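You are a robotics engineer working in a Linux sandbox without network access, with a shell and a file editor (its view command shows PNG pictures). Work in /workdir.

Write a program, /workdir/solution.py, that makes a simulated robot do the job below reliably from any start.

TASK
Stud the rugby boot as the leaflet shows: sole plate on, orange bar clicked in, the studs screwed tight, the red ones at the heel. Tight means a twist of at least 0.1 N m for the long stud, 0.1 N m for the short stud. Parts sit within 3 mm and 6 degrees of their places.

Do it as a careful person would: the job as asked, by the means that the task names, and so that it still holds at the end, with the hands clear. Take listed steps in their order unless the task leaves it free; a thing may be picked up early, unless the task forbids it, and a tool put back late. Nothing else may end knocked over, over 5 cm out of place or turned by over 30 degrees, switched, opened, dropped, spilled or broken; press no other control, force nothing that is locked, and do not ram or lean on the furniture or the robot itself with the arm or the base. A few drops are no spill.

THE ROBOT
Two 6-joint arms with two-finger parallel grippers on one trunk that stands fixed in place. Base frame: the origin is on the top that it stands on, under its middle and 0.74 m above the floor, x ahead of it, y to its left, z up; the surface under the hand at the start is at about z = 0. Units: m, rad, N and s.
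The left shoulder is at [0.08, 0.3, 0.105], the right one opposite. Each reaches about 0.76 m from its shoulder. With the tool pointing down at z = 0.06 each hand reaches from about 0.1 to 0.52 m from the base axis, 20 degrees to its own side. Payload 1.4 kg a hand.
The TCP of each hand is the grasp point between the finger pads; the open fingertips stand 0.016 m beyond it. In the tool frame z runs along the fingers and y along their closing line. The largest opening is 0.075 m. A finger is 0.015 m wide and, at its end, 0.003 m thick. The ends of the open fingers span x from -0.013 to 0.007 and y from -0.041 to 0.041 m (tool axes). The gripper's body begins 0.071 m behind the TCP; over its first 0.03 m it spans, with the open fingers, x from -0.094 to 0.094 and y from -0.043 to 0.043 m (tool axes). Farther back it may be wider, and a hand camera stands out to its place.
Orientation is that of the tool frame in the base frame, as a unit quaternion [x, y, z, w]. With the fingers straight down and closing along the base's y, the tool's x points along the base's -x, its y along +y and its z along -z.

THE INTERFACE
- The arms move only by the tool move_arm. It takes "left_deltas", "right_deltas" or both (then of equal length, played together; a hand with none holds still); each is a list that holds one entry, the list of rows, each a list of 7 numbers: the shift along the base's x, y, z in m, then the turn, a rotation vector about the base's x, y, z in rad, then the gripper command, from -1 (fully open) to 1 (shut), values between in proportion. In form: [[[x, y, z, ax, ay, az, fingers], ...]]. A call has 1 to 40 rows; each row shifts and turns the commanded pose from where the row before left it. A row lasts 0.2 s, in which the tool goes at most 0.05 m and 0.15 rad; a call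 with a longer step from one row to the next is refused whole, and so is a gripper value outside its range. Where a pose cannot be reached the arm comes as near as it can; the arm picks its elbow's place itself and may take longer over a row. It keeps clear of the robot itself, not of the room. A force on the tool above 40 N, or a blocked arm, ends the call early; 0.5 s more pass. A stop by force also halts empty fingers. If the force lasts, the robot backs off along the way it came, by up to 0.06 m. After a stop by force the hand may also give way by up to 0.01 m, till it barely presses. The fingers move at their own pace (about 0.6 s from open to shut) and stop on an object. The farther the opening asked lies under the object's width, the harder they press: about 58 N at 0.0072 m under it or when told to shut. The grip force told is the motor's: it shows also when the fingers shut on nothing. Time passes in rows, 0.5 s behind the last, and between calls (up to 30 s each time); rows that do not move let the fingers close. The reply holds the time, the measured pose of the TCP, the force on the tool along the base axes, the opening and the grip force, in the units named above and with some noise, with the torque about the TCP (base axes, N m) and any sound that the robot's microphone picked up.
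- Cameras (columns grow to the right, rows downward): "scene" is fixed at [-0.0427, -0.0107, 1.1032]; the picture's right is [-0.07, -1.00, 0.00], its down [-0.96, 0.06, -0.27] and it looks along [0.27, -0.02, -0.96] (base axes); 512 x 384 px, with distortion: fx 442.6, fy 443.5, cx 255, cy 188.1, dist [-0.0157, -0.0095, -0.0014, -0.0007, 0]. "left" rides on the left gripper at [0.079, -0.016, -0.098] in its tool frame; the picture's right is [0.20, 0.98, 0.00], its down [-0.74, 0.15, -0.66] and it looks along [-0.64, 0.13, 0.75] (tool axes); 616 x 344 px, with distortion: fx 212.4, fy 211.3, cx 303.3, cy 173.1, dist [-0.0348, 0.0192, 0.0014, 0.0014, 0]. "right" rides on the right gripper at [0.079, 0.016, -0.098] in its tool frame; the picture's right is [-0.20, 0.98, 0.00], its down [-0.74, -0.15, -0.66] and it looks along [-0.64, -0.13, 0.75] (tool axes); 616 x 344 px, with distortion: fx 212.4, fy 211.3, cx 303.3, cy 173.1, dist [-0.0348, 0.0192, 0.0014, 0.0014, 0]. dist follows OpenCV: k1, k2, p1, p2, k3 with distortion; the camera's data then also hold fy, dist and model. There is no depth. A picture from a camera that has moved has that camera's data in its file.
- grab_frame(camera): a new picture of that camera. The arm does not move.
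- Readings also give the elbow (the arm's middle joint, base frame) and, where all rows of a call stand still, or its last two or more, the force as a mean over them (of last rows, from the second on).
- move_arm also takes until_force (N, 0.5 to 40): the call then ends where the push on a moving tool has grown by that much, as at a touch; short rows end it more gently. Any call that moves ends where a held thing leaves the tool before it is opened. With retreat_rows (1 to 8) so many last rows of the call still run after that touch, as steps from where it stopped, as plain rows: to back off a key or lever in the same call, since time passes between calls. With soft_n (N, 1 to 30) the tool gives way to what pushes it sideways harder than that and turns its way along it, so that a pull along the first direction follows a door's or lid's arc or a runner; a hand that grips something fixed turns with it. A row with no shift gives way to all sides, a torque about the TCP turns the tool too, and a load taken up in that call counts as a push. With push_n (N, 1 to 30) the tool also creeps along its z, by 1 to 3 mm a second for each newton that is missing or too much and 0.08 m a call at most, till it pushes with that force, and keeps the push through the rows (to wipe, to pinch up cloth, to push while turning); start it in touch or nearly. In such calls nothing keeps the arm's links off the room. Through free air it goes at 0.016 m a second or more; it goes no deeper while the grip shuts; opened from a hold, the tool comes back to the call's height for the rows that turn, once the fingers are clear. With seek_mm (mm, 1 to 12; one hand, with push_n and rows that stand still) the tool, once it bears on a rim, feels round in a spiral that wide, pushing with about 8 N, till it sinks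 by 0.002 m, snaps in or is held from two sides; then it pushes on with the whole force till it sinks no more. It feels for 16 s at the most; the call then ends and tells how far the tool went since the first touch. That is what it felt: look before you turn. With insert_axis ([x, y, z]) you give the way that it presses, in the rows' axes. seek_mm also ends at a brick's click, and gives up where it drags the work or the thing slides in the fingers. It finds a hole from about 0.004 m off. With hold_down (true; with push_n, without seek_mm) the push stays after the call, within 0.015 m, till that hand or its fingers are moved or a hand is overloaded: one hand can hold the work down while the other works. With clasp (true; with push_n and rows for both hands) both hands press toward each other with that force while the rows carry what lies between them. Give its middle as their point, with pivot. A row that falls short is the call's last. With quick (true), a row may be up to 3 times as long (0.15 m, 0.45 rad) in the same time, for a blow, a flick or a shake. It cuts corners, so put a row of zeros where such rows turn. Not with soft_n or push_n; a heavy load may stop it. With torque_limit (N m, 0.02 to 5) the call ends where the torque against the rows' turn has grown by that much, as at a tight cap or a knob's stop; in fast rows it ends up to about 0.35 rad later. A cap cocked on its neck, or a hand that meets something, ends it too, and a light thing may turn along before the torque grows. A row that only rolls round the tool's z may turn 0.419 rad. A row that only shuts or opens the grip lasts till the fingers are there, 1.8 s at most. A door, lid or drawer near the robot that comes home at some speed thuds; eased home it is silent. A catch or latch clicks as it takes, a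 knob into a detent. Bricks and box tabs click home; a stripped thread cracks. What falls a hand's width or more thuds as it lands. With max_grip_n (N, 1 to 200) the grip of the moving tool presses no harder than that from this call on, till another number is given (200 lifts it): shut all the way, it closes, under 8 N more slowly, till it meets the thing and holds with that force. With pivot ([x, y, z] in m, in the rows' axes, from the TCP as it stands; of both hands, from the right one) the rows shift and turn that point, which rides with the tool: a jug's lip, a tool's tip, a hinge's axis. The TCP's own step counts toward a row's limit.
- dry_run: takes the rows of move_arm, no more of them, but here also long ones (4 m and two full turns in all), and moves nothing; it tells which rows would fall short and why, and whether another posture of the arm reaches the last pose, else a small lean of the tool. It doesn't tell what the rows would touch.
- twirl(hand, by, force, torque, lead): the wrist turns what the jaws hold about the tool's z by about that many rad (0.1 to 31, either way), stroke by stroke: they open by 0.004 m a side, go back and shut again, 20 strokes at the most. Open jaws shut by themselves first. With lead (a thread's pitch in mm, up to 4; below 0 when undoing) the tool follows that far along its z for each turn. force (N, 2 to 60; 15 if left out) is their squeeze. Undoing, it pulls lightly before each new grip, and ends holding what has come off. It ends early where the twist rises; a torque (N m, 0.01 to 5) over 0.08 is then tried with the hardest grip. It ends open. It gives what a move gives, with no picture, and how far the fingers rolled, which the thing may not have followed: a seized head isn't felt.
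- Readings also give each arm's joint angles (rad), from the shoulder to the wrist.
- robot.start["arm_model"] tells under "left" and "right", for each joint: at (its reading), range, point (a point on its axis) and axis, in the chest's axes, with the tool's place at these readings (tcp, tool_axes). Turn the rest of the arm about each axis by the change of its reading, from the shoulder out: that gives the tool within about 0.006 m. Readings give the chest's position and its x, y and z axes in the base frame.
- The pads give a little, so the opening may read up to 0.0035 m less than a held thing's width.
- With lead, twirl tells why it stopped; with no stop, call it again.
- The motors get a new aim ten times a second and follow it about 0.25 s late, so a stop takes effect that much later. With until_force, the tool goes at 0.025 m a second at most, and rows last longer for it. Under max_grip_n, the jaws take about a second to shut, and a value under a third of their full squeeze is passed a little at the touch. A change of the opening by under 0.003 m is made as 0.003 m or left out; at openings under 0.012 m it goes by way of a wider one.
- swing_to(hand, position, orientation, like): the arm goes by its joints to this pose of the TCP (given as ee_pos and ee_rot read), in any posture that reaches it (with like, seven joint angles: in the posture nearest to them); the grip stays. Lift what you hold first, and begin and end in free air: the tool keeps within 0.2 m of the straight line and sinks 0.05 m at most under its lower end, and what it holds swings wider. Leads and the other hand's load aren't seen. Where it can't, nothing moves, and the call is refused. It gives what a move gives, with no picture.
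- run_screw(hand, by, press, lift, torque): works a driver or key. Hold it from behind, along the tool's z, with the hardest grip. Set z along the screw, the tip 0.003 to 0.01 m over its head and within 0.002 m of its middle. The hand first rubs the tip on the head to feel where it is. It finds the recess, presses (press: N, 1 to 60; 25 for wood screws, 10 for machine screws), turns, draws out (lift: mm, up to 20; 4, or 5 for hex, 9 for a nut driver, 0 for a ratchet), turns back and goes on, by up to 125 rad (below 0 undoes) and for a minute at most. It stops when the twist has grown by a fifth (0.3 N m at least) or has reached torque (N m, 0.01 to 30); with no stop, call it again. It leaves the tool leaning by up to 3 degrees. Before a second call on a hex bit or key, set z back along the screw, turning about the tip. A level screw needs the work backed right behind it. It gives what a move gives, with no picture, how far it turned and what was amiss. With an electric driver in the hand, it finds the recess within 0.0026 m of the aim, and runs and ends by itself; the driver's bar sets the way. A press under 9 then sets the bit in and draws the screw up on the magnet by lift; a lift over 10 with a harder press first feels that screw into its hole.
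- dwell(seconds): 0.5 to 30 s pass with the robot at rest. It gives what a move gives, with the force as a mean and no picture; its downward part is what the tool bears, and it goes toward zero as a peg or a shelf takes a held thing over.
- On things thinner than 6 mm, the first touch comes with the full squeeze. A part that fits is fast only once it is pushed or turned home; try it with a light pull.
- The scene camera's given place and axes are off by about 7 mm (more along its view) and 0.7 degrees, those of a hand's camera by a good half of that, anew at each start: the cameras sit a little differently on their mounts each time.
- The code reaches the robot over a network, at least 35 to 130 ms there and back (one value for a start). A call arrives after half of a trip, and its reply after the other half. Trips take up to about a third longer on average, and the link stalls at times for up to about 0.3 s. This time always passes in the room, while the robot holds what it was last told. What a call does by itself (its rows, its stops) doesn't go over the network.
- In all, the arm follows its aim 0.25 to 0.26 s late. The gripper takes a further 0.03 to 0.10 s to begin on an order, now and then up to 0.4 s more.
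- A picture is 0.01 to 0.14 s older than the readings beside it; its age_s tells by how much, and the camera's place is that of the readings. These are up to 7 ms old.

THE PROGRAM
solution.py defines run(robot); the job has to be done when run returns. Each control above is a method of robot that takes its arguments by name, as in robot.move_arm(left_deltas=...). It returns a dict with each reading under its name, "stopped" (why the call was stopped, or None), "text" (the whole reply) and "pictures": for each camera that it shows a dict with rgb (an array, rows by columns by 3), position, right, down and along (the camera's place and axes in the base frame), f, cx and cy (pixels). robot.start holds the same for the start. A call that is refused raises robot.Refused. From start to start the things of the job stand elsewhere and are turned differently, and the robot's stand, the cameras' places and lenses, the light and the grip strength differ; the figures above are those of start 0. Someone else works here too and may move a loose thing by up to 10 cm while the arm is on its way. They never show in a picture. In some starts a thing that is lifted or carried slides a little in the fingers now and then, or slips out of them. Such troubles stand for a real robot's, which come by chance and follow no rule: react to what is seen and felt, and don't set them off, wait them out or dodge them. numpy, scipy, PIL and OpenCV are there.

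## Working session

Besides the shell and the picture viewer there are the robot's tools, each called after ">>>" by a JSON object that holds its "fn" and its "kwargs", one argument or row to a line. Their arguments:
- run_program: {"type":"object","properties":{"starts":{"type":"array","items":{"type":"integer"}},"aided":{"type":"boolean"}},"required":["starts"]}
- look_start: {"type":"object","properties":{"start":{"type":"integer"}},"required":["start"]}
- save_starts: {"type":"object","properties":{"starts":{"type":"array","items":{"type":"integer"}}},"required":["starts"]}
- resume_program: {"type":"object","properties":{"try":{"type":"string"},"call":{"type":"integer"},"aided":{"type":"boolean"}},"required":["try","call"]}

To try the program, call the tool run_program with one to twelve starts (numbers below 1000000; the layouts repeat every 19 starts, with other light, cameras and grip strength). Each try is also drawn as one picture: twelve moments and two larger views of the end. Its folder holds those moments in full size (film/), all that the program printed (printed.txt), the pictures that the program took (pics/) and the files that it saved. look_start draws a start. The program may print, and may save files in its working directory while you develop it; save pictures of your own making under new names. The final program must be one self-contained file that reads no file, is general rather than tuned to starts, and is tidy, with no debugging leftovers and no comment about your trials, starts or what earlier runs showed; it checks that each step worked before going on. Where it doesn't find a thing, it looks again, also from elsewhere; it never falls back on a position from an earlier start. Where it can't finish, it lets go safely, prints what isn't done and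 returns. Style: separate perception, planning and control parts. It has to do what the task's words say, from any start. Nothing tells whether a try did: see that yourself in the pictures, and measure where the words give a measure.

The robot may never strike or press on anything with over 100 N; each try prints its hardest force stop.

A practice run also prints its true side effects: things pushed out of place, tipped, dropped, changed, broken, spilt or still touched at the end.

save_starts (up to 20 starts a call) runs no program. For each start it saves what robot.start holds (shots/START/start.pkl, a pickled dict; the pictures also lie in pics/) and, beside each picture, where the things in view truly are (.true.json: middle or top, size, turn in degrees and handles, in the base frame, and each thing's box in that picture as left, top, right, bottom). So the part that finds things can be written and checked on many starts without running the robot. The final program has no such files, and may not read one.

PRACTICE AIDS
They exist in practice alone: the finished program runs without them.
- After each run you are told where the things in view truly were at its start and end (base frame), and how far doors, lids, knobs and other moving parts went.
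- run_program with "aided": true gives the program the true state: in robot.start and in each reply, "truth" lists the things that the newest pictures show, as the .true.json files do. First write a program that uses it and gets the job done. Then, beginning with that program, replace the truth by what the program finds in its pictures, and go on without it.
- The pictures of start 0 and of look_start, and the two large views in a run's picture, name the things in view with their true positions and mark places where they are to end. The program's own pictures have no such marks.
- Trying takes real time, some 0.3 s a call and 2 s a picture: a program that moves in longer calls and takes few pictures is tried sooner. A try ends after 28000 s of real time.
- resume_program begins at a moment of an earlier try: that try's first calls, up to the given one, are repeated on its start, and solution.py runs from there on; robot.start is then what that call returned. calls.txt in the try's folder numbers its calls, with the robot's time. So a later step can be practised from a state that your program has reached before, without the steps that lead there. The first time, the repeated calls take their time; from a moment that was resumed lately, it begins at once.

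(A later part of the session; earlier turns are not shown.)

```bash
cd /workdir; cat dev/p8_job.py
```

```text
# ======================================================================================
# Control: fetching things
# ======================================================================================

# Joint vectors of the left arm with the hand above everything and its camera on the table.
OVERVIEWS = np.array([(-0.5, -0.4, 1.33, 1.5, 0, 0), (-0.35, 0, 1.15, 1.5, -0.7, 1.9),
                      (0.35, -0.2, 1.3, 1.5, -0.5, 1.8), (-0.7, -0.2, 1.2, 1.5, 0.6, -1.8)])
HOVER = 0.04
SIGHT = {"plate": 0.26, "bar": 0.17, "long": 0.17, "short": 0.17}          # from how far a thing is looked at
WIDTHS = {"plate": (0.011, 0.052), "bar": (0.011, 0.062), "long": (0.013, 0.031), "short": (0.013, 0.027)}
NAMES = {"plate": "sole plate", "bar": "orange bar", "long": "red stud", "short": "grey stud"}


class Carried(NamedTuple):
    """A thing in hand: as it lay, the move that took it, and its pose in the tool frame."""
    part: Part
    move: Move
    held: np.ndarray


def note(*a):
    pass


class Handler:
    """Looks for things, picks them up and lays them down, one arm at a time."""

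    def __init__(self, robot):
        self.arms = [Arm(robot, hand) for hand in HANDS]
        self.scene = Scene(robot, self.arms)
        self.planner = Planner(self.scene)
        self.carried, self.slips, self.turn = None, {}, 0

    def rest(self, arm):
        if not arm.resting:
            arm.travel(arm.rest, self.planner.obstacles(arm))

    def park(self):
        for arm in self.arms:
            self.rest(arm)

    def go(self, arm, goal, part=None):
        """Take an arm to a joint vector, with the other arm out of its way."""
        self.rest(next(other for other in self.arms if other is not arm))
        arm.travel(goal, self.planner.obstacles(arm, part))

    def hover(self, arm, T, height=HOVER, part=None):
        self.go(arm, arm.motors(shifted(T, height * Z)), part)

    def look(self, arm):
        view = self.scene.look(arm)
        self.scene.refresh(view, empty=not len(arm.load))
        return view

    def go_look(self, point, distance, arms=None, **how):
        """A picture of a point by the arm that gets it most easily; None if neither can."""
        options = [(arm, *self.planner.viewpoint(arm, point, distance, **how)) for arm in arms or self.arms]
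        arm, goal, cost = min(options, key=lambda option: option[2])
        if not np.isfinite(cost):
            return None
        arm.open(FULL_OPENING)
        self.go(arm, goal)
        return self.look(arm)

    def overview(self):
        """Pictures of the whole table, each time from somewhat different places. The arms begin and end at rest."""
        views, sway = [self.scene.look()], np.sin(2.4 * self.turn) * np.array([0.15, 0, 0, 0, 0.1, 0])
        self.turn += 1
        for arm in self.arms:
            arm.open(FULL_OPENING)
            for q in OVERVIEWS + sway:
                arm.drive(paced(arm.chain, [arm.q, q * MIRROR[arm.hand]], 0.04), rest=2)
                views.append(self.scene.look(arm))
            arm.drive(paced(arm.chain, [arm.q, arm.rest], 0.04))
        return views

    def survey(self):
        """Find the large things, and look at the boot from all sides."""
        for arm in self.arms:
            if not arm.resting:
                lifted = np.minimum(arm.q, [9, -0.25, 9, 9, 9, 9])
                arm.drive(paced(arm.chain, [arm.q, lifted, arm.rest], 0.035))
        for _ in range(3):
            self.scene.take_in(self.overview())
            if len(self.scene.things) == len(KINDS):
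                break
        if "boot" not in self.scene.things:
            raise Trouble("the boot is not in sight")
        for arm in self.arms[::-1]:
            for side in (-1.2, 0.8):
                self.go_look(self.scene.frame("boot")[:3, 3], 0.24, [arm], side=side * MIRROR[arm.hand][0], slant=0.8)

    def strays(self, kind, clearness):
        """Places on the boot at which a thing shows; for a small one, toe, heel and middle are looked at in turn."""
        for x in (0,) if kind == "plate" else (0.08, -0.085, 0):
            view = self.go_look(apply(self.scene.frame("boot"), x * X), SIGHT[kind], side=2.4 * self.turn, slant=0.3)
            if view and kind != "plate":
                yield from self.scene.strays(view, kind, clearness, x)
            elif view and self.scene.plate_on_boot(view):
                yield from self.scene.places(kind)

    def leads(self, kind):
        """Places at which to look for a thing: on the boot if it slipped there, those known, those that new
        overviews show, and the boot again."""
        if kind in self.slips and self.scene.over_boot(self.slips.pop(kind)):
            yield from self.strays(kind, 1.5)
        yield from self.scene.places(kind)
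        for _ in range(2):
            note("overview", kind)
            self.park()
            self.scene.take_in_again(self.overview())
            yield from self.scene.places(kind) + self.scene.hints.get(kind, [])
        yield from self.strays(kind, 1)

    def find(self, kind):
        """Look closely at the likeliest places of a thing till it is seen."""
        for point in self.leads(kind):
            view = self.go_look(point, SIGHT[kind])
            part = view and self.scene.inspect(view, kind, point)
            if not part or kind in PIECES:
                self.scene.forget(kind, point)
            if part:
                self.scene.remember(kind, part.middle)
                return part
            note("not there", kind, point)
        raise Trouble(f"no {NAMES[kind]} is in sight")

    def approach(self, part, move):
        """Hover over a thing and look again. Returns it as it is now, and whether the move still suits it."""
        move.arm.open(move.opening)
        self.hover(move.arm, move.take, part=part)
        seen = self.scene.inspect(self.look(move.arm), part.kind, part.middle, part)
        if seen is None:
            note("gone", part)
            return self.find(part.kind), False
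        seen = facing_like(seen, part)
        change = untwist(inv(footing(part)) @ footing(seen))
        move.take = footing(seen) @ inv(footing(part)) @ move.take
        return seen, norm(change[:3]) < 0.008 and norm(change[3:]) < 0.2 and norm(seen.T[:3, 2] - part.T[:3, 2]) < 0.3

    def close_on(self, part, move):
        """Bring the fingers down round a thing and shut them. Returns its pose in the tool frame."""
        arm, T = move.arm, part.T
        arm.line(shifted(move.take, 0.009 * Z))
        arm.settle(move.take, [PINCH], 0.008, 0.0012, 3)
        if part.kind in STUD_LENGTH and not part.upset and (part.on_end or move.take[2, 0] > 0.2):
            arm.line(shifted(move.take, -0.004 * Z), 0.004, touching=True)
            floor = lowest(arm.tool) - (footing(part)[2, 3] - TIP_HEIGHT)
            T = shifted(T, np.clip(floor, -0.004, 0.004) * Z)
            note("floor", floor)
        else:
            arm.line(move.take, 0.004)
            arm.settle(move.take, [PINCH], 0, 0.002, 2)
        if part.kind == "plate":
            arm.sink(shifted(move.take, -0.001 * Z))
        note("at part", part, apply(arm.tool, PINCH) - apply(move.take, PINCH))
        arm.grip(0, STUD_GRIP if part.kind in STUD_LENGTH else FULL_GRIP)
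        note("gripped", arm.opening)
        return centred(inv(arm.tool) @ T, part.kind)

    def pick(self, part, move):
        """Grip a thing and lift it. A stud sits firmer by its flats, so an upright one is not taken by its corners."""
        arm, held = move.arm, self.close_on(part, move)
        if part.kind in STUD_LENGTH and part.on_end and move.final and arm.opening > ON_CORNERS:
            arm.grip(move.opening)
            move.take = self.planner.next_faces(part, move)
            held = self.close_on(part, move)
        if not WIDTHS[part.kind][0] < arm.opening < WIDTHS[part.kind][1]:
            self.let_go(arm, move.opening)
            raise Trouble(f"the fingers missed the {NAMES[part.kind]}")
        self.scene.forget(part.kind, part.middle)
        arm.load, self.carried = load_balls(part.kind, held), Carried(part, move, held)
        arm.rise(HOVER, 0.008)

    def let_go(self, arm, opening):
        arm.load, self.carried = (), None
        arm.grip(opening)
        arm.rise(HOVER, 0.01)

    def put_down(self, T):
        """Lay what is carried down with the tool in pose T."""
        part, move, held = self.carried
        arm = move.arm
        self.hover(arm, T)
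        arm.line(shifted(T, 0.006 * Z))
        arm.line(shifted(T, -0.002 * Z), 0.003, touching=True)
        part = Part(part.kind, arm.tool @ held, 0.0)
        if part.kind == "plate":
            self.scene.place_plate(part.T)
        self.scene.remember(part.kind, part.middle)
        self.let_go(arm, move.opening)
        self.look(arm)

    def fetch(self, part, seat):
        """Get a thing in hand with a grip that can put it in its seat, a pose that `seat()` tells."""
        kind = part.kind
        for _ in range(8):
            move = self.planner.move(part, seat())
            note("plan", part, move)
            try:
                if move is None:
                    raise Trouble(f"there is no way to grip the {NAMES[kind]}")
                if kind == "plate" and move.final and not self.scene.covered():
                    self.hover(move.arm, move.leave)
                    self.look(move.arm)
                part, suits = self.approach(part, move)
                if not suits:
                    continue
                self.pick(part, move)
            except Trouble:
                self.planner.failed += [move] if move else []
                self.scene.remember(kind, part.middle, first=False)
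                raise
            if move.final:
                return move
            self.put_down(move.leave)
            part = self.find(kind)
        raise Trouble(f"the {NAMES[kind]} could not be taken")

    def present(self, insist=False):
        """Hold what is carried over its seat and look at both. Returns its pose in the tool frame; if it isn't seen
        clearly, the last one known will do unless told to `insist`."""
        part, move, held = self.carried
        arm = move.arm
        self.hover(arm, move.leave, HOVER + 0.01)
        if part.kind == "plate":
            seen = self.scene.plate_in_hand(self.scene.look(arm), held)
        else:
            first = self.look(arm)
            arm.line(shifted(move.leave, 0.03 * Z))
            seen = self.scene.part_in_hand([first, self.look(arm)], part.kind, held)
        note("in hand", part.kind, held, held if seen is None and not insist else seen, arm.tool)
        if seen is not None:
            self.carried = Carried(part, move, seen)
        elif insist:
            raise Trouble(f"the {NAMES[part.kind]} does not sit right in the fingers")
        return self.carried.held

    def recover(self):
        """After trouble: put what is in hand back where it was, or else let go of it low down, and get clear."""
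        self.turn += 1
        move = self.carried and self.carried.move
        if move and not len(move.arm.load):
            self.slips[self.carried.part.kind] = move.arm.tool[:3, 3]
        elif move:
            try:
                move.arm.rise(0.02)
                self.put_down(move.take)
            except Trouble:
                move.arm.lower(max(apply(move.arm.tool, PINCH)[2] - 0.02, 0.001), step=0.01, until_force=10)
        self.carried = None
        for arm in self.arms:
            if not arm.resting:
                self.let_go(arm, max(arm.opening + 0.012, STROKE_OPENING))
                self.rest(arm)


# ======================================================================================
# Control: the job
# ======================================================================================

BAR_SEAT = pose(SLOT - PLATE_THICKNESS * Z)
STUDS = ("long", "long", "short", "short", "short", "short")          # for HOLES, from heel to toe
TWIST = 0.2          # N m, at which a stud counts as tight
IDLE_TWIST = 0.12          # N m, which the wrist's friction shows in a stroke
MOST_TAPS, MOST_STROKES = 14, 130


class Job(Handler):
    """The leaflet's steps. Each raises Trouble unless its result is seen, heard or felt."""

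    def __init__(self, robot):
        super().__init__(robot)
        self.plate_sure, self.screwing = False, None

    def set_in(self, arm, T, spots):
        """Lower the plate over the inserts, where it is in tool pose T, and wiggle it if it catches on them."""
        def height():
            return (apply(arm.tool, spots) - apply(T, spots))[:, 2]

        arm.line(shifted(T, (PLATE_THICKNESS + 0.004) * Z), 0.008)
        arm.settle(T, spots, PLATE_THICKNESS + 0.003, 0.0005, 6)
        note("hover", arm.landing(T, spots)[0].mean(0))
        arm.lower(height().mean() + 0.003, step=0.002)
        note("lowered", (apply(arm.tool, spots) - apply(T, spots)).mean(0), height())
        for size in (0.002, 0.003, 0.004, 0.005):
            if height().max() < 0.45 * PLATE_THICKNESS:
                break
            level, middle = shifted(T, height().mean() * Z), apply(T, spots).mean(0)
            sway = [turned(shifted(level, size * direction(angle)), 3 * size * np.sin(1.5 * angle) * Z, middle)
                    for angle in np.arange(12) * np.pi / 3]
            arm.follow(np.array(sway + [level]), push=-1.5 * Z)
            note("wiggled", (apply(arm.tool, spots) - apply(T, spots)).mean(0), height())

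    def fit_plate(self):
        """A plate that lies on the boot already may have been knocked, so it is judged afresh."""
        if self.scene.covered():
            self.scene.place_plate(self.scene.frame("plate"))
            self.slips["plate"] = self.scene.frame("boot")[:3, 3]
        part = self.find("plate")
        if not self.scene.plate_seated():
            move = self.fetch(part, lambda: self.scene.frame("boot"))
            arm, held = move.arm, self.present(insist=True)
            self.set_in(arm, self.scene.frame("boot") @ inv(held), apply(held, HOLES[[0, 1, 4, 5]]))
            self.scene.place_plate(arm.tool @ held)
            self.let_go(arm, move.opening)
            if not (self.scene.plate_on_boot(self.scene.look(arm)) and self.scene.plate_seated()):
                raise Trouble("the sole plate has not dropped over the inserts")
        self.plate_sure = True

    def tuck_in(self, arm, seat, held):
        """Dip one corner of the bar into the slot, slide it into the slot's corner, and lay the bar down.
        Returns whether the slot's side stopped it."""
        seat = facing_like(Part("bar", seat, 0), Part("bar", arm.tool @ held, 0)).T
        end = np.sign(held[0, 0])

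        def tool(side, inward, height, pitch, roll):
            """The tool's pose with the bar's corner so many mm inside and above the slot's, and the bar tilted."""
            corner, R = MM * np.array([30 * end, 7 * side, 0]), rot(end * pitch * Y) @ rot(-side * roll * X)
            shift = MM * np.array([-end * inward[0], -side * inward[1], height])
            return seat @ at(corner + shift, R, corner) @ inv(held)

        side = max((-1, 1), key=lambda side: arm.chain.slack(arm.motors(tool(side, (5, 2), 8, 0.18, 0.12))))
        corner, dipped = apply(held, MM * np.array([30 * end, 7 * side, 0])), tool(side, (5, 2), 5, 0.18, 0.12)
        along, across = end * seat[:3, 0], side * seat[:3, 1]
        arm.line(shifted(dipped, 0.006 * Z), 0.008)
        arm.settle(dipped, [corner], 0.005, 0.0007, 4)
        arm.lower((apply(arm.tool, corner) - apply(dipped, corner))[2] + 0.003, corner)
        last = dipped
        for shape, step, push in ((((4, -0.5), 2, 0.18, 0.12), 0.002, across), (((3, -0.5), 1, 0.18, 0), 0.004, across),
                                  (((-1, 0), 1, 0.18, 0), 0.004, 1.5 * along), (((-1, 0), 1, 0, 0), 0.004, along)):
            T = tool(side, *shape)
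            arm.follow(between(last, T, step, corner), push=push - 1.5 * Z, spot=corner)
            last = T
            if (apply(arm.tool, corner) - apply(T, corner)) @ across > 0.0045:
                return False
        return True

    def fit_bar(self):
        """The bar may knock the plate off its seat, so after a miss the plate is seen to first."""
        def seat():
            return self.scene.frame("plate") @ BAR_SEAT

        if not any(arm.snapped for arm in self.arms):
            if not self.plate_sure:
                self.fit_plate()
            move = self.fetch(self.find("bar"), seat)
            held, self.plate_sure = self.present(), False
            if self.tuck_in(move.arm, seat(), held) or move.arm.snapped:
                move.arm.press(apply(held, 0.002 * Z), 36)
            if not move.arm.snapped:
                raise Trouble("the orange bar has not clicked in")
            self.let_go(move.arm, move.opening)
        self.scene.fitted("bar", seat())
        note("bar done")

    def tap_in(self, arm, T, tip, doubt):
        """Tap with a stud's shank round its place in tool pose T, first beside it for the height.
        Returns whether it has sunk, or been twitched in the fingers, as by the mouth of its hole."""
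        search, levels, skids, width = HoleSearch(yaw_of(T), doubt), [], [0 * Z], arm.opening
        offset, gap = 0.0045 * direction(yaw_of(T) + np.pi / 2), 0.006
        arm.line(shifted(T, offset + gap * Z), 0.008, tip)
        for _ in range(MOST_TAPS):
            target = shifted(T, offset - np.mean(skids, axis=0) + (np.median(levels[:3]) if levels else -0.001) * Z)
            arm.settle(target, [tip], gap, 0.0005 if levels else 0.001, 2)
            aim = arm.landing(target, [tip])[0][0] + apply(target, tip) - apply(T, tip)
            arm.lower((apply(arm.tool, tip) - apply(target, tip))[2] + 0.004, tip)
            spot = apply(arm.tool, tip) - apply(T, tip)
            note("tap", offset[:2], aim[:2], spot, arm.q - arm.aim)
            if arm.opening < width - 0.001 or (levels and spot[2] < np.median(levels[-5:]) - 0.001):
                return True
            levels.append(spot[2])
            skids.append(0.5 * (spot - aim) * (1, 1, 0))
            for place, surely in ((spot, 0.8), ((spot + aim) / 2, 0.6), (offset, 0.3)):
                search.missed(place, surely)
            offset, gap = search.likeliest(), 0.003
            arm.lower(-gap, tip)
        return False

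    def catch_thread(self, arm, T, tip):
        """Turn a stud that is in its hole a little way, and try with a light pull whether its thread holds."""
        point = apply(arm.tool, tip)
        start = at(point, T[:3, :3], tip)
        arm.follow(np.array([turned(start, -angle * Z, point) for angle in np.linspace(0, CATCH, 18)]), push=-2.5 * Z)
        note("turned", apply(arm.tool, tip) - point)
        pull = np.clip(0.015 / arm.give(), 2, 4.5)
        rise = (apply(arm.bear(pull * Z), tip) - point)[2]
        note("pulled", rise, pull / 1000)
        return rise <= 0.0055

    def start_stud(self, kind, hole):
        """Set a stud in its hole so that it holds."""
        def seat():
            return self.scene.frame("plate") @ pose(hole)

        move = self.fetch(self.find(kind), seat)
        arm, shaken = move.arm, False
        for doubt in (0.002, 0.004, 0.006):
            held = self.present(insist=shaken)
            tip = apply(held, -SHANK * Z)
            T = at(seat()[:3, 3], tool_axes(yaw_of(move.leave), np.arctan2(-held[0, 2], -held[2, 2])), tip)
            shaken = self.tap_in(arm, T, tip, doubt)
            if shaken and self.catch_thread(arm, T, tip):
                break
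            arm.rise(0.015)
        else:
            raise Trouble("the stud's thread does not catch")
        self.screwing = Screwing(kind, hole, arm.facing())
        self.let_go(arm, move.opening)
        note("started")

    def stroke(self, arm, stud, turn, last):
        """Grip a stud and turn it as far as the yaw `last`. Returns whether it is tight."""
        first = yaw_of(arm.tool)
        stopped = arm.follow(turn(last, 0.14 if stud.height > 0.001 else 0.07), touching=True, grip=0,
                             torque_limit=TWIST, max_grip_n=STUD_GRIP)
        note("stroke", int(round(stud.turned / STROKE)), apply(arm.tool, PINCH) - apply(turn(yaw_of(arm.tool), 1)[-1], PINCH), arm.opening, wrap(yaw_of(arm.tool) - last), bool(stopped))
        if arm.opening < WIDTHS[stud.kind][0]:
            stud.misses += 1
            raise Trouble("the fingers missed the stud")
        tight = stopped or arm.twist > IDLE_TWIST + 0.7 * TWIST
        if tight:
            stopped = arm.follow(turn(yaw_of(arm.tool) - 0.2, 0.03), touching=True, torque_limit=TWIST)
            tight = stopped or arm.twist > IDLE_TWIST + 1.2 * TWIST
            note("tight", bool(tight), wrap(first - yaw_of(arm.tool)))
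        stud.flats, stud.turned = arm.facing(), stud.turned + wrap(first - yaw_of(arm.tool))
        return bool(tight)

    def screw_down(self, stud):
        """Turn a stud stroke by stroke till it bears a twist without giving; three times over, if that comes early."""
        centre = apply(self.scene.frame("plate"), stud.hole)
        arm, yaw, lean, _ = max(((arm, *self.planner.stroke(arm, centre)) for arm in self.arms),
                                key=lambda plan: min(plan[3], 1.2) + 0.3 * (norm(plan[0].q - plan[0].rest) > 0.2))

        def turn(last, step):
            first = yaw_of(arm.tool)
            angles = first + np.linspace(0, wrap(last - first), int(abs(wrap(last - first)) / step) + 2)[1:]
            return np.array([stud.tool(centre, angle, lean) for angle in angles])

        arm.open(STROKE_OPENING)
        self.hover(arm, stud.tool(centre, stud.facing(yaw), lean))
        self.look(arm)
        centre = apply(self.scene.frame("plate"), stud.hole)
        ready = stud.tool(centre, stud.facing(yaw), lean)
        arm.line(shifted(ready, 0.006 * Z), 0.006)
        arm.line(ready, 0.003)
        friction, patience, stalls = arm.friction, 1, 0
        for _ in range(MOST_STROKES):
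            miss = apply(arm.tool, PINCH) - apply(stud.tool(centre, yaw_of(arm.tool), lean), PINCH)
            note("ready", int(round(stud.turned / STROKE)), miss)
            if norm(miss / (0.003, 0.003, 0.0017)) > patience:
                arm.follow(turn(yaw - STROKE, 0.14), touching=True)
                patience += 0.2
            else:
                tight = self.stroke(arm, stud, turn, yaw - STROKE)
                patience, stalls = 1, (stalls + 1) * tight
                if stalls > (0 if stud.height < 0.001 else 2):
                    break
            arm.follow(turn(stud.facing(yaw), 0.14), grip=STROKE_OPENING)
        else:
            raise Trouble("the stud does not get tight")
        arm.friction, arm.offset = friction, np.zeros(6)
        self.scene.fitted(stud.kind, self.scene.frame("plate") @ pose(stud.hole))
        self.let_go(arm, STROKE_OPENING)

    def fit_stud(self, kind, hole):
        """A stud that the fingers keep missing before they have turned it much has left its hole."""
        stud = self.screwing
        if stud is None or stud.hole is not hole or (stud.misses > 1 and stud.turned < 2 * STROKE):
            self.start_stud(kind, hole)
        self.screw_down(self.screwing)

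    def attempt(self, step, tries=10):
        """Do a step, and after trouble of any kind do it again. Returns the last trouble if it stays undone."""
        for _ in range(tries):
            try:
                return step()
            except Exception as trouble:
                last = trouble
                note("trouble", str(trouble) if isinstance(trouble, Trouble) else "BUG " + traceback.format_exc()[-400:])
                    self.recover()
        return last


def run(robot):
    job = Job(robot)
    steps = [("find the boot", job.survey), ("put the sole plate on", job.fit_plate),
             ("click the orange bar in", job.fit_bar)]
    steps += [(f"screw a {NAMES[kind]} tight in hole {k + 1}", functools.partial(job.fit_stud, kind, hole))
              for k, (kind, hole) in enumerate(zip(STUDS, HOLES))]
    for k, (_, step) in enumerate(steps):
        trouble = job.attempt(step)
        if trouble:
            print(f"Stopped: {trouble}. Not done:", "; ".join(name for name, _ in steps[k:]))
            break
    else:
        print("The boot is studded.")
    job.attempt(job.park)
```

```bash
cd /workdir; cat dev/p7_scene.py; cat dev/p6_arm.py
```

```text
# ======================================================================================
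# Perception: the scene
# ======================================================================================

WIDE = np.array([0.02] * 3 + [0.08] * 3)
NARROW = np.array([0.004] * 3 + [0.02] * 3)
ALOFT = 0.1          # what lies higher lies on the boot


def box_corners(box):
    return apply(box.T, box.half * [(x, y, z) for x in (-1, 1) for y in (-1, 1) for z in (-1, 1)])


class Scene:
    """What is known of the room, from the hands' pictures."""

    def __init__(self, robot, arms):
        self.robot, self.arms, self.overhead = robot, arms, FixedCamera(robot.start["pictures"]["scene"])
        self.map = Map([arm.calibration for arm in arms] + [self.overhead])
        self.things, self.in_sight = {}, set()
        self.spots, self.hints = ({kind: [] for kind in PIECES} for _ in range(2))
        self.fixtures = {"robot": [MAST, *FOOT, *CLAMPS], "rest": [], "board": [], "fittings": []}

    def frame(self, name):
        return self.things[name].T

    def covered(self):
        """Whether the plate lies on the boot."""
        return "plate" in self.things and self.frame("plate")[2, 3] > ALOFT

    def furniture(self):
        """Boxes round the large things, by name."""
        boxes = dict(self.fixtures)
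        for name, thing in self.things.items():
            boxes[name] = [Box(thing.T, low, high) for low, high in BULK.get(name, ())]
        return boxes

    def look(self, arm=None):
        """A picture of an arm's camera, or of the scene camera, with the robot in it marked as unseen."""
        if arm is None:
            view = View(self.robot.grab_frame(camera="scene")["pictures"]["scene"], self.overhead)
        else:
            view = arm.look()
            if view.opening > FULL_OPENING - 0.001:
                self.see_fingers(view)
            view = view.past_hand()
        for other in self.arms:
            if other is not arm:
                shape = other.shape()
                view.hide_balls(shape.balls(other.q[None])[0], shape.radii + 0.01)
        return view

    def see_fingers(self, view):
        edges, M = finger_edges(FULL_OPENING), inv(view.calibration.lens())
        known = sum(s.thing is None and s.calibration is view.calibration for s in self.map.sightings)
        shifts = [(0, 0)] if known > 1 else [(x, y) for x in (-0.004, 0, 0.004) for y in (-0.004, 0, 0.004)]
        fits = [track(view, edges, shifted(M, (x, y, 0)), [0.005] * 3 + [0.012] * 3, (7, 4, 2, 1.5)) for x, y in shifts]
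        fit = max(fits, key=lambda fit: fit.matched)
        if fit.share > 0.7 and known < 5:
            self.map.add(view, fit)
            self.map.adjust(1)

    def unobstructed(self, view, name):
        """The view without what hides a thing, or the table."""
        if name == "boot" or (name == "plate" and self.covered()):
            hiding = ("fittings",)
        elif name == "table":
            hiding = ("boot", "leaflet", "plate", *self.fixtures)
        else:
            hiding = {"boot", "leaflet"} - {name}
        boxes, to_camera = self.furniture(), inv(view.camera)
        return view.without([apply(to_camera, box_corners(box)) for key in hiding for box in boxes.get(key, ())])

    def follow(self, view, name, spread=NARROW):
        """Fit a known thing near its place; a good fit goes into the map. None if too little of it is in sight."""
        M, enough = inv(view.camera) @ self.frame(name), KINDS[name].enough
        fit = track(self.unobstructed(view, name), KINDS[name].model, M, spread)
        if fit.share < 0.6 or fit.matched < enough:
            return False if fit.share < 0.45 and fit.seen > enough else None
        self.map.add(view, fit, self.things[name])
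        return True

    def refresh(self, view, empty=True):
        """Take in a picture. It calibrates the arm, and shows where loose things are now."""
        self.in_sight = set()
        for name in ("plate", "holder") if self.covered() else ("boot", "plate", "holder"):
            seen = self.follow(view, name) if name in self.things else None
            if seen or (seen is False and empty and name != "boot" and self.discover([view], name, moved=True)):
                self.in_sight.add(name)
        self.map.adjust()

    def loosen(self, name):
        """From now on a thing that may have been touched counts as a new one."""
        if name in self.things:
            old = self.things[name]
            self.things[name] = Thing(name, old.T, KINDS[name].spread, old.rough)

    def discover(self, views, name, moved=False):
        """Search whole pictures for a thing. It counts as a new one unless it is about where it was."""
        kind, seen = KINDS[name], [self.unobstructed(view, name) for view in views]
        best, most = None, 1.3 * kind.enough
        for guess in search(seen, kind, 3):
            fits = [(view, track(view, kind.model, inv(view.camera) @ guess, WIDE, (8, 5, 3, 2, 1.5))) for view in seen]
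            fits = [(view, fit) for view, fit in fits if fit.share > 0.7 and fit.matched > 0.5 * kind.enough
                    and kind.stands(view.camera @ fit.M)]
            if sum(fit.matched for _, fit in fits) > most:
                best, most = fits, sum(fit.matched for _, fit in fits)
        if best is None:
            return False
        view, fit = max(best, key=lambda pair: pair[1].matched)
        T, known = view.camera @ fit.M, self.things.get(name)
        if known is None or norm(known.T[:3, 3] - T[:3, 3]) > (0.004 if moved else 0.08):
            place = T @ inv(kind.rest)
            rest = flat_pose(*place[:2, 3], heading(place[:, 0])) @ kind.rest
            self.things[name] = Thing(name, rest, kind.spread, kind.rough)
            if moved and name == "plate":
                self.place_plate(T)
        for view, fit in best:
            if self.frame(name)[:3, 0] @ T[:3, 0] < 0:
                fit = track(view, kind.model, fit.M @ pose(rotation=rot(np.pi * Z)), NARROW)
            self.map.add(view, fit, self.things[name])
        return True

    def take_in(self, views):
        """Find the large things in the first pictures of the room."""
        missed = []
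        for view in views:
            for name in ("boot", "plate", "holder"):
                if (name in self.things and self.follow(view, name)) or self.discover([view], name):
                    self.map.adjust()
                else:
                    missed.append((view, name))
        for name in KINDS:
            if name not in self.things and self.discover(views, name):
                self.map.adjust()
        for view, name in missed:
            if name in self.things:
                self.follow(view, name)
        self.map.adjust()
        if "plate" in self.things:
            self.fixtures["rest"] = [Box(self.frame("plate"), *ends) for ends in PLATE_REST]
        if "boot" in self.things:
            self.fixtures["board"] = [Box(self.frame("boot"), *BACKBOARD)]
            self.chart(views)

    def take_in_again(self, views):
        """Find the loose things afresh."""
        for name in ("plate", "holder"):
            if not (name in self.things and any([self.follow(view, name) for view in views])):
                self.discover(views, name, moved=True)
        self.map.adjust()
        self.chart(views)

    def in_holder(self, points):
        if "holder" not in self.things:
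            return np.zeros(points.shape[:-1], bool)
        return (abs(apply(inv(self.frame("holder")), points)[..., :2]) < HOLDER_HALF).all(-1) & (points[..., 2] < ALOFT)

    def ground(self, points):
        """The height of the table, the holder or the fitted plate under points."""
        return np.where(points[..., 2] > ALOFT, self.frame("boot")[2, 3], HOLDER_TOP * self.in_holder(points))

    def on_bench(self, points, margin=0.0):
        return (abs(apply(inv(self.frame("boot")), points)[..., :2]) < BENCH_HALF - margin).all(-1)

    def over_boot(self, point):
        return (abs(apply(inv(self.frame("boot")), point)[:2]) < (0.22, 0.14)).all()

    def spots_in(self, views, area=WORK_AREA):
        points = plan_grid(area)
        points[..., 2] = self.ground(points) + 0.012
        return find_spots([self.unobstructed(view, "table") for view in views], points)

    def chart(self, views):
        """Note from an overview where small parts clearly are, and where they might be."""
        sighted = {sighting.calibration for sighting in self.map.sightings}
        for kind, spots in self.spots_in([view for view in views if view.calibration in sighted]).items():
            spots = [(point, clear) for point, clear in spots if self.on_bench(point) and point[0] > 0]
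            self.spots[kind] = [point for point, clear in spots if clear > 0.2]
            self.hints[kind] = [point for point, clear in spots if clear <= 0.2][:4]

    def plate_on_boot(self, view):
        """Look for the plate on the boot, where it may lie askew, and take it in. Returns whether it is there."""
        kind, M = KINDS["plate"], inv(view.camera) @ self.frame("boot")
        steps = (0, -1, 1, -2, 2)
        guesses = [flat_pose(0.015 * i, 0.015 * j, 0.1 * k) for i in steps for j in steps for k in steps]
        fits = [track(view, kind.model, M @ guess, WIDE, (8, 5, 3, 2, 1.5)) for guess in guesses]
        fit = max(fits, key=lambda fit: fit.matched)
        there = fit.share > 0.7 and fit.matched > kind.enough
        if there:
            self.place_plate(view.camera @ fit.M)
        self.refresh(view)
        return there

    def plate_seated(self):
        """Whether the last picture showed the plate down over all the inserts."""
        if "plate" not in self.in_sight:
            return False
        off = apply(inv(self.frame("boot")) @ self.frame("plate"), HOLES) - HOLES
        note("plate off", off.mean(0), off[:, 2], True)
        return off[:, 2].max() < 0.0018 and norm(off).max() < 0.004

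    def strays(self, view, kind, clearness, x):
        """The point, if any, where a small part shows this clearly on the stretch of the fitted plate round x."""
        piece, T = PIECES[kind], self.frame("plate")
        slot = box_corners(Box(T @ pose(SLOT), (*-SLOT_HALF, -PLATE_THICKNESS), (*SLOT_HALF, 0)))
        view = self.unobstructed(view, "plate").without([apply(inv(view.camera), slot)], 2)
        grid = plan_grid(((x - 0.05, x + 0.06), (-0.042, 0.045)), 2 * piece.reach).reshape(-1, 3)
        parts = [locate(view, kind, point, T[2, 3], piece.rests()[:3], piece.reach)
                 for point in apply(T, grid + 0.01 * Z)]
        best = max(parts, key=lambda part: part.score)
        note("stray", best, int(x * 1000))
        return [best.middle] if best.score > clearness * piece.enough else []

    def places(self, kind):
        """Points where things of a kind are thought to be, the first to be taken first."""
        if kind == "plate":
            return [self.frame(kind)[:3, 3]] if kind in self.things else []
        return list(self.spots[kind])

    def forget(self, kind, point):
        """A thing is not in this place, or no longer."""
        if kind == "plate":
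            self.things.pop(kind, None)
        else:
            apart = PIECES[kind].radius + 0.004
            self.spots[kind] = [spot for spot in self.spots[kind] if norm((spot - point)[:2]) > apart]
            self.loosen("holder")

    def remember(self, kind, point, first=True):
        """A small part is in this place on the table; it is to be taken first, or last."""
        if kind in PIECES and point[2] < ALOFT:
            self.forget(kind, point)
            self.spots[kind].insert(0 if first else len(self.spots[kind]), point)

    def inspect(self, view, kind, point, earlier=None):
        """The thing of this kind near a point, or None. An earlier sight of it helps to tell how it lies,
        and how far off it is when the camera is low."""
        if kind == "plate":
            T = self.frame(kind)
            ground = apply(T, GRIP_POINTS[kind] * (1, 1, 0))[2] - PLATE_THICKNESS
            return Part(kind, T, ground) if kind in self.in_sight else None
        piece = PIECES[kind]
        if earlier is None:
            spots = self.spots_in([view], point[:2, None] + (-0.12, 0.12))[kind]
            point = next((spot for spot, _ in spots if norm((spot - point)[:2]) < 0.02 and point[2] < ALOFT), point)
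        rests = piece.rests() + ([] if kind == "bar" else [(pose(), 0 if self.in_holder(point) else 99)])
        evidence = earlier.evidence if earlier else 0
        part = locate(view, kind, point, float(self.ground(point)), rests, piece.reach, evidence)
        if earlier is None:
            return part if part.score > piece.enough else None
        sight = part.middle - view.camera[:3, 3]
        ahead, trust = direction(heading(sight)), 1 / (1 + (0.5 * norm(sight[:2]) / sight[2]) ** 2)
        part.T = shifted(part.T, (1 - trust) * ((earlier.middle - part.middle) @ ahead) * ahead)
        return part if part.score > 0.65 * piece.enough else None

    def plate_in_hand(self, view, held):
        """The plate's pose in the tool frame, from the one it had when gripped; None if it isn't seen."""
        to_lens, pivot = inv(view.calibration.lens()), apply(held, GRIP_POINTS["plate"])
        guesses = [turned(held @ pose(x * X), pitch * Y, pivot)
                   for x in (0, -0.008, 0.008) for pitch in np.arange(-5, 6) * 0.06]
        spread = (0.004, 0.002, 0.003, 0.03, 0.06, 0.05)
        fits = [track(view, KINDS["plate"].model, to_lens @ guess, spread, (8, 5, 3, 2, 1.5)) for guess in guesses]
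        fit = max(fits, key=lambda fit: fit.matched)
        return inv(to_lens) @ fit.M if fit.share > 0.55 else None

    def part_in_hand(self, views, kind, held):
        """A small part's pose in the tool frame, or None. Unlike what lies behind, it stays put in the pictures."""
        piece, views, to_lens = PIECES[kind], [view.bare() for view in views], inv(views[0].calibration.lens())
        view, middle = views[-1], apply(held, piece.middle)
        model = Placed(piece.model, flat_pose(0, 0, np.pi / 6 * (kind != "bar" and view.opening > ON_CORNERS)))
        pitches = np.arange(-12, 13) * (0.04 if kind in STUD_LENGTH else 0.004)
        slides = np.repeat(np.arange(-20, 21) * 0.7, 3)
        poses = [to_lens @ turned(held, pitch * Y, middle) for pitch in pitches]
        shifts = np.c_[0.2 * np.sign(to_lens[0, 0]) * slides + np.resize([-1, 0, 1], len(slides)), -slides]
        scores = scan(views, model, poses, shifts) - piece.enough * (0.6 * abs(pitches)[:, None] + 0.015 * abs(slides))
        k, j = np.unravel_index(scores.argmax(), scores.shape)
        centre = apply(to_lens, middle)
        ray = view.rays(view.project(centre) + shifts[j])[0]
        guess = shifted(poses[k], ray * norm(centre) / norm(ray) - centre)
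        fit = track(view, model, guess, (0.0005, 0.0005, 0.0005, 0.01, 0.03, 0.02), (1.5, 1.5))
        return inv(to_lens) @ fit.M if scores[k, j] > 0.35 * piece.enough else None

    def place_plate(self, T):
        self.things["plate"] = Thing("plate", T, (0.01, 0.01, 0.005, 0.05, 0.05, 0.1))

    def fitted(self, kind, T):
        corners = PIECES[kind].model.corners
        self.fixtures["fittings"].append(Box(T, corners.min(0).clip((-1, -1, 0)), corners.max(0)))

# ======================================================================================
# Control: one arm
# ======================================================================================


REST = np.array([0.7, -0.5, 1.5, 1.3, 0, 0])
FULL_GRIP, STUD_GRIP = 200, 35          # N
MIRROR = {"left": np.ones(6), "right": np.array([-1, 1, 1, 1, -1, -1])}


class Trouble(Exception):
    """A step did not go as planned; it may be tried again."""


class Arm:
    """Moves one arm by joint paths. Its joints are soft and stick, so each aim leads its joint a little."""

    FRICTION = np.array([0.006, 0.014, 0.013, 0.012, 0.011, 0.010])       # rad
    STIFFNESS = np.array([80, 80, 80, 10, 5, 5])                           # N m / rad
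    SCATTER = np.array([0.002, 0, 0.002, 0.002, 0.002, 0.002])             # rad, of where a joint comes to rest
    MOUNTS = {"left": (0.07864, -0.0162, -0.0977, -0.6, -0.4881, 1.3049),
              "right": (0.07864, 0.0162, -0.0977, -0.515, -0.6322, 1.6907)}

    def __init__(self, robot, hand):
        self.robot, self.hand, self.rest = robot, hand, REST * MIRROR[hand]
        self.chain = Chain(robot.start["arm_model"][hand], np.array(robot.start["chest position"]))
        self.calibration = Calibration(self.chain, twist(np.array(self.MOUNTS[hand])))
        self.friction, self.offset = self.FRICTION.copy(), np.zeros(6)
        self.q, self.lag, self.snapped = None, np.zeros(6), False
        self.read(robot.start)
        self.aim, self.load = self.q.copy(), ()
        self.open(self.opening)

    def read(self, reply):
        self.angles = reply[self.hand + "_joint angles"]
        q = (np.array(self.angles)[self.chain.JOINTS] - self.chain.zero) * self.chain.sign
        J = self.chain.jacobian(q)[:3]
        miss = reply[self.hand + "_ee_pos"] - self.chain.forward(q)[:3, 3]
        q = q + J.T @ np.linalg.solve(J @ J.T + 0.35 ** 2 * np.eye(3), miss)
        if self.q is not None:
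            self.lag = np.clip(self.lag + (abs(q - self.q) > 0.0012) * (q - self.q) / 0.003, -1, 1)
        self.q, self.opening, self.twist = q, reply[self.hand + "_opening"], reply[self.hand + "_wrist_torque"][2]

    @property
    def tool(self):
        return self.calibration.tool(self.q, self.lag)

    @property
    def resting(self):
        return norm((self.q - self.rest) * JOINT_WEIGHT) <= 0.03

    def facing(self):
        """A yaw at which the fingers face the flats of the stud that they grip."""
        return yaw_of(self.tool) + np.pi / 6 * (self.opening > ON_CORNERS)

    def shape(self, opening=None, load=None):
        opening = max(self.opening, FULL_OPENING * (1 - self.fingers) / 2) if opening is None else opening
        return Shape(self.calibration, opening, self.load if load is None else load)

    def motors(self, T):
        return self.calibration.motors(T)

    def look(self):
        picture = self.robot.grab_frame(camera=self.hand)["pictures"][self.hand]
        return View(picture, self.calibration, self.q, self.lag, self.opening)

    def rows_to(self, aim):
        """The rows that take the arm from its last aim to a new one."""
        A, B = self.chain.forward(np.array([self.aim, aim]))
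        step = np.r_[B[:3, 3] - A[:3, 3], rotvec(B[:3, :3] @ A[:3, :3].T)] * (aim != self.aim).any()
        count = int(max(1, np.ceil(norm(step[:3]) / 0.049), np.ceil(norm(step[3:]) / 0.148)))
        self.aim = aim
        return [[*map(float, step / count), self.fingers]] * count

    def send(self, rows, **options):
        """Have the robot play rows. Returns why it stopped early, or None."""
        try:
            reply = self.robot.move_arm(**{self.hand + "_deltas": [rows]}, **options)
        except self.robot.Refused as refusal:
            self.halt()
            raise Trouble(str(refusal)) from refusal
        self.read(reply)
        if "snap" in reply["text"]:
            self.snapped, self.load = True, ()          # what has snapped into place is no longer carried
        stopped = reply["stopped"]
        if "out of reach" in reply["text"]:
            if norm(np.subtract(*self.chain.forward(np.array([self.q, self.aim])))[:3, 3]) > 0.012:
                stopped = stopped or "the arm does not reach there"
            self.halt()
        elif stopped:
            self.aim, self.offset = self.q.copy(), np.zeros(6)
        if len(self.load) and (self.opening < 0.008 or "left the tool" in (stopped or "")):
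            self.load = ()
            raise Trouble("it slipped from the fingers")
        return stopped

    def play(self, aims, rest=1, **options):
        """Go through joint aims, one a row, and stand still for `rest` rows. Returns why it stopped early, or None."""
        aims, stopped = [*aims] + [aims[-1] if len(aims) else self.aim] * rest, None
        while aims and not stopped:
            rows = []
            while aims and len(rows) < 37:
                rows += self.rows_to(aims.pop(0))
            stopped = self.send(rows, **options)
        return stopped

    def halt(self):
        """Make the pose that the arm has its aim, where the robot has not taken the aim that was sent."""
        T = self.chain.forward(self.q)
        self.aim, self.offset = self.q.copy(), np.zeros(6)
        with contextlib.suppress(self.robot.Refused):
            self.read(self.robot.swing_to(hand=self.hand, position=T[:3, 3].tolist(), like=self.angles,
                                          orientation=Rotation.from_matrix(T[:3, :3]).as_quat().tolist()))

    def leading(self, path):
        """The aims that take the joints along a path, and the way that each joint goes last."""
        aims, reached, way = [], self.q, np.zeros(6)
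        for q in path:
            moves = abs(q - reached) > 0.0008
            reached, way = np.where(moves, q, reached), np.where(moves, np.sign(q - reached), way)
            aims.append(reached + self.offset + way * self.friction)
        return np.array(aims), way

    def strain(self, q, force, spot=PINCH):
        """How far beyond q the aims must lie for a spot of the tool to push with this force."""
        lever = self.chain.forward(q)[:3, :3] @ spot
        return self.chain.jacobian(q).T @ np.r_[force, np.cross(lever, force)] / self.STIFFNESS

    def drive(self, path, touching=False, rest=1, push=None, spot=PINCH, grip=None, **options):
        """Go along a joint path, one point a row, perhaps pushing all the way, or setting the fingers first."""
        if not (self.chain.slack(path) > -0.002).all() and self.chain.slack(path).min() < self.chain.slack(self.q):
            raise Trouble("the arm does not reach there")
        before = self.q
        aims, way = self.leading(path)
        if push is not None:
            aims += [self.strain(q, push, spot) for q in path]
        if grip is not None:
            self.open(grip)
            aims = np.vstack([self.aim, aims])
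        stopped = self.play(aims, rest, **options)
        if stopped and not ("torque_limit" in options and "torque" in stopped):
            raise Trouble(stopped)
        if not touching and not stopped and push is None:
            short = np.clip(path[-1] - self.q, -0.015, 0.015) * abs(way)
            short = np.where(abs(self.q - before) < 0.001, way * np.maximum(abs(short), 0.006), short)
            self.offset += 0.35 * short
            self.friction = np.clip(self.friction + 0.25 * short * way, 0.4 * self.FRICTION, 2.5 * self.FRICTION)
        return stopped

    def joints(self, poses):
        """The joint path that takes the tool through these true poses, backlash and all."""
        path, lag, last = [], self.lag, self.motors(self.tool)
        for q in self.motors(poses):
            lag, last = np.clip(lag + (q - last) / 0.003, -1, 1), q
            path.append(q - self.calibration.values[2] * lag)

    def follow(self, poses, **options):
        return self.drive(self.joints(poses), **options)

    def line(self, T, step=0.012, spot=PINCH, **options):
        return self.follow(between(self.tool, T, step, spot), **options)

    def rise(self, height, step=0.012):
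        """Go straight up, or as nearly so as the joints allow."""
        path = self.joints(between(self.tool, shifted(self.tool, height * Z), step))
        if np.isnan(path).any() or (path[:, 2] + self.chain.crank).min() < 0.15:
            self.lower(-height, step=step)
        else:
            self.drive(np.clip(path, self.chain.low + 0.02, self.chain.high - 0.02))

    def travel(self, goal, obstacles, step=0.035):
        """Go to a joint vector by a free path. Fingers that are to narrow do so first, to need less room."""
        if not len(self.load) and self.opening > FULL_OPENING * (1 - self.fingers) / 2 + 0.01:
            self.play([])
        corners = None if np.isnan(goal).any() else find_path(self.shape(), self.q, goal, obstacles)
        if corners is None:
            raise Trouble("no free path")
        self.drive(paced(self.chain, [self.q, *corners], step), rest=2)

    def open(self, opening):
        """Have the fingers go to this opening during the next move."""
        self.fingers = float(np.clip(1 - 2 * opening / FULL_OPENING, -1, 1))

    def grip(self, opening, force=FULL_GRIP):
        """Set the fingers now."""
        self.open(opening)
        self.play([], max_grip_n=force)

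    def slopes(self, spots):
        """How spots of the tool shift with each joint."""
        axis, point, T = self.chain.axes(self.q)
        return np.cross(axis, apply(T, spots)[:, None] - point).transpose(0, 2, 1)

    def landing(self, T, spots):
        """What spots of the tool will miss their places in pose T by, once the shoulder has lowered them to that
        height; and the shoulder's turn for it."""
        miss, slope = apply(self.tool, spots) - apply(T, spots), self.slopes(spots)[..., 1]
        turn = -miss[:, 2].mean() / slope[:, 2].mean()
        return miss + turn * slope, turn

    def correct(self, T, spots, gap):
        """Make ready to land in pose T from `gap` above it. A joint cannot be set finely, so few joints move."""
        miss, turn = self.landing(T, spots)
        weights, slopes = np.array([1, 1, 0.4]) / np.sqrt(len(spots)), self.slopes(spots)
        J = np.vstack([(slopes * weights[:, None]).reshape(-1, 6), 0.02 * self.chain.jacobian(self.q)[3:]])
        wanted = np.r_[-(miss * weights).ravel(), 0.02 * rotvec(T[:3, :3] @ self.tool[:3, :3].T)]
        best, least = np.zeros(6), np.inf
        for moved in itertools.product((0, 1), (1,), (0, 1), (0, 1), (0, 1), (0, 1)):
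            step = np.linalg.solve((J * moved).T @ (J * moved) + 1e-4 * np.eye(6), (J * moved).T @ wanted)
            reversal = (step * self.lag < 0) * [1, 0, 0.3, 0.3, 0.3, 0.3]
            scatter = self.SCATTER * moved * (1 + reversal + (abs(step) < 0.003))
            cost = norm(J @ step - wanted) ** 2 + ((J * scatter) ** 2).sum()
            if cost < least:
                best, least = step, cost
        best[1] += turn + gap / slopes[:, 2, 1].mean()
        best[1] *= abs(best[1]) > 0.003
        best -= self.calibration.values[2] * (np.sign(best) - self.lag) * (abs(best) > 0.001)
        self.drive((self.q + best)[None])

    def settle(self, T, spots, gap, tolerance, tries):
        """Hover so that the tool will land in pose T within a tolerance."""
        for _ in range(tries):
            miss = norm(self.landing(T, spots)[0] * (1, 1, 0.4)).max()
            height = (apply(self.tool, spots) - apply(T, spots))[:, 2].mean()
            if miss < tolerance and abs(height - gap) < 0.003:
                break
            self.correct(T, spots, gap)

    def lower(self, depth, spot=PINCH, step=0.003, **options):
        """Lower a spot of the tool, or raise it, with the shoulder alone."""
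        turn = -depth / self.slopes([spot])[0, 2, 1]
        count = int(np.ceil(abs(depth) / step))
        self.drive(self.q + np.outer(np.arange(1, count + 1) / count, turn * np.eye(6)[1]), touching=True, **options)

    def sink(self, T):
        """Lower the fingertips till they are no higher than in pose T, or something stops them."""
        for extra in (0, 0.001, 0.002, 0.003):
            left = (apply(self.tool, PINCH) - apply(T, PINCH))[2]
            if left > 0.0004:
                self.lower(left + extra * (left < 0.004))

    def give(self):
        """How far a newton lifts the fingertips when nothing holds them."""
        return (self.slopes([PINCH])[0, 2] ** 2 / self.STIFFNESS).sum()

    def bear(self, force):
        """Push on what the tool touches or holds, then ease off. Returns its pose under that load."""
        q = self.q
        strain = self.strain(q, force)
        lead = strain + self.friction * np.tanh(strain / 0.004)
        self.play([q + self.offset + share * lead for share in (0.5, 1)], 2)
        loaded = self.tool
        self.play([q + self.offset])
        return loaded

    def press(self, spot, most):
        """Press down harder and harder with a spot of the tool, till something snaps."""
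        q, trim, start = self.q, np.zeros(6), apply(self.tool, spot)
        for force in np.arange(4, most, 3):
            strain = self.strain(q, -force * Z, spot)
            stopped = self.play([q + self.offset + strain + trim + self.friction * np.tanh(strain / 0.004)])
            if self.snapped or stopped or norm(apply(self.tool, spot) - start) > 0.012:
                break
            trim += 0.5 * (q - self.q) * [1, 0, 1, 1, 1, 1]
        note("pressed", force / 1000, self.snapped, trim, apply(self.tool, spot) - start)
        self.play([self.aim + share * (q + self.offset - self.aim) for share in (0.4, 0.8, 1)])
```

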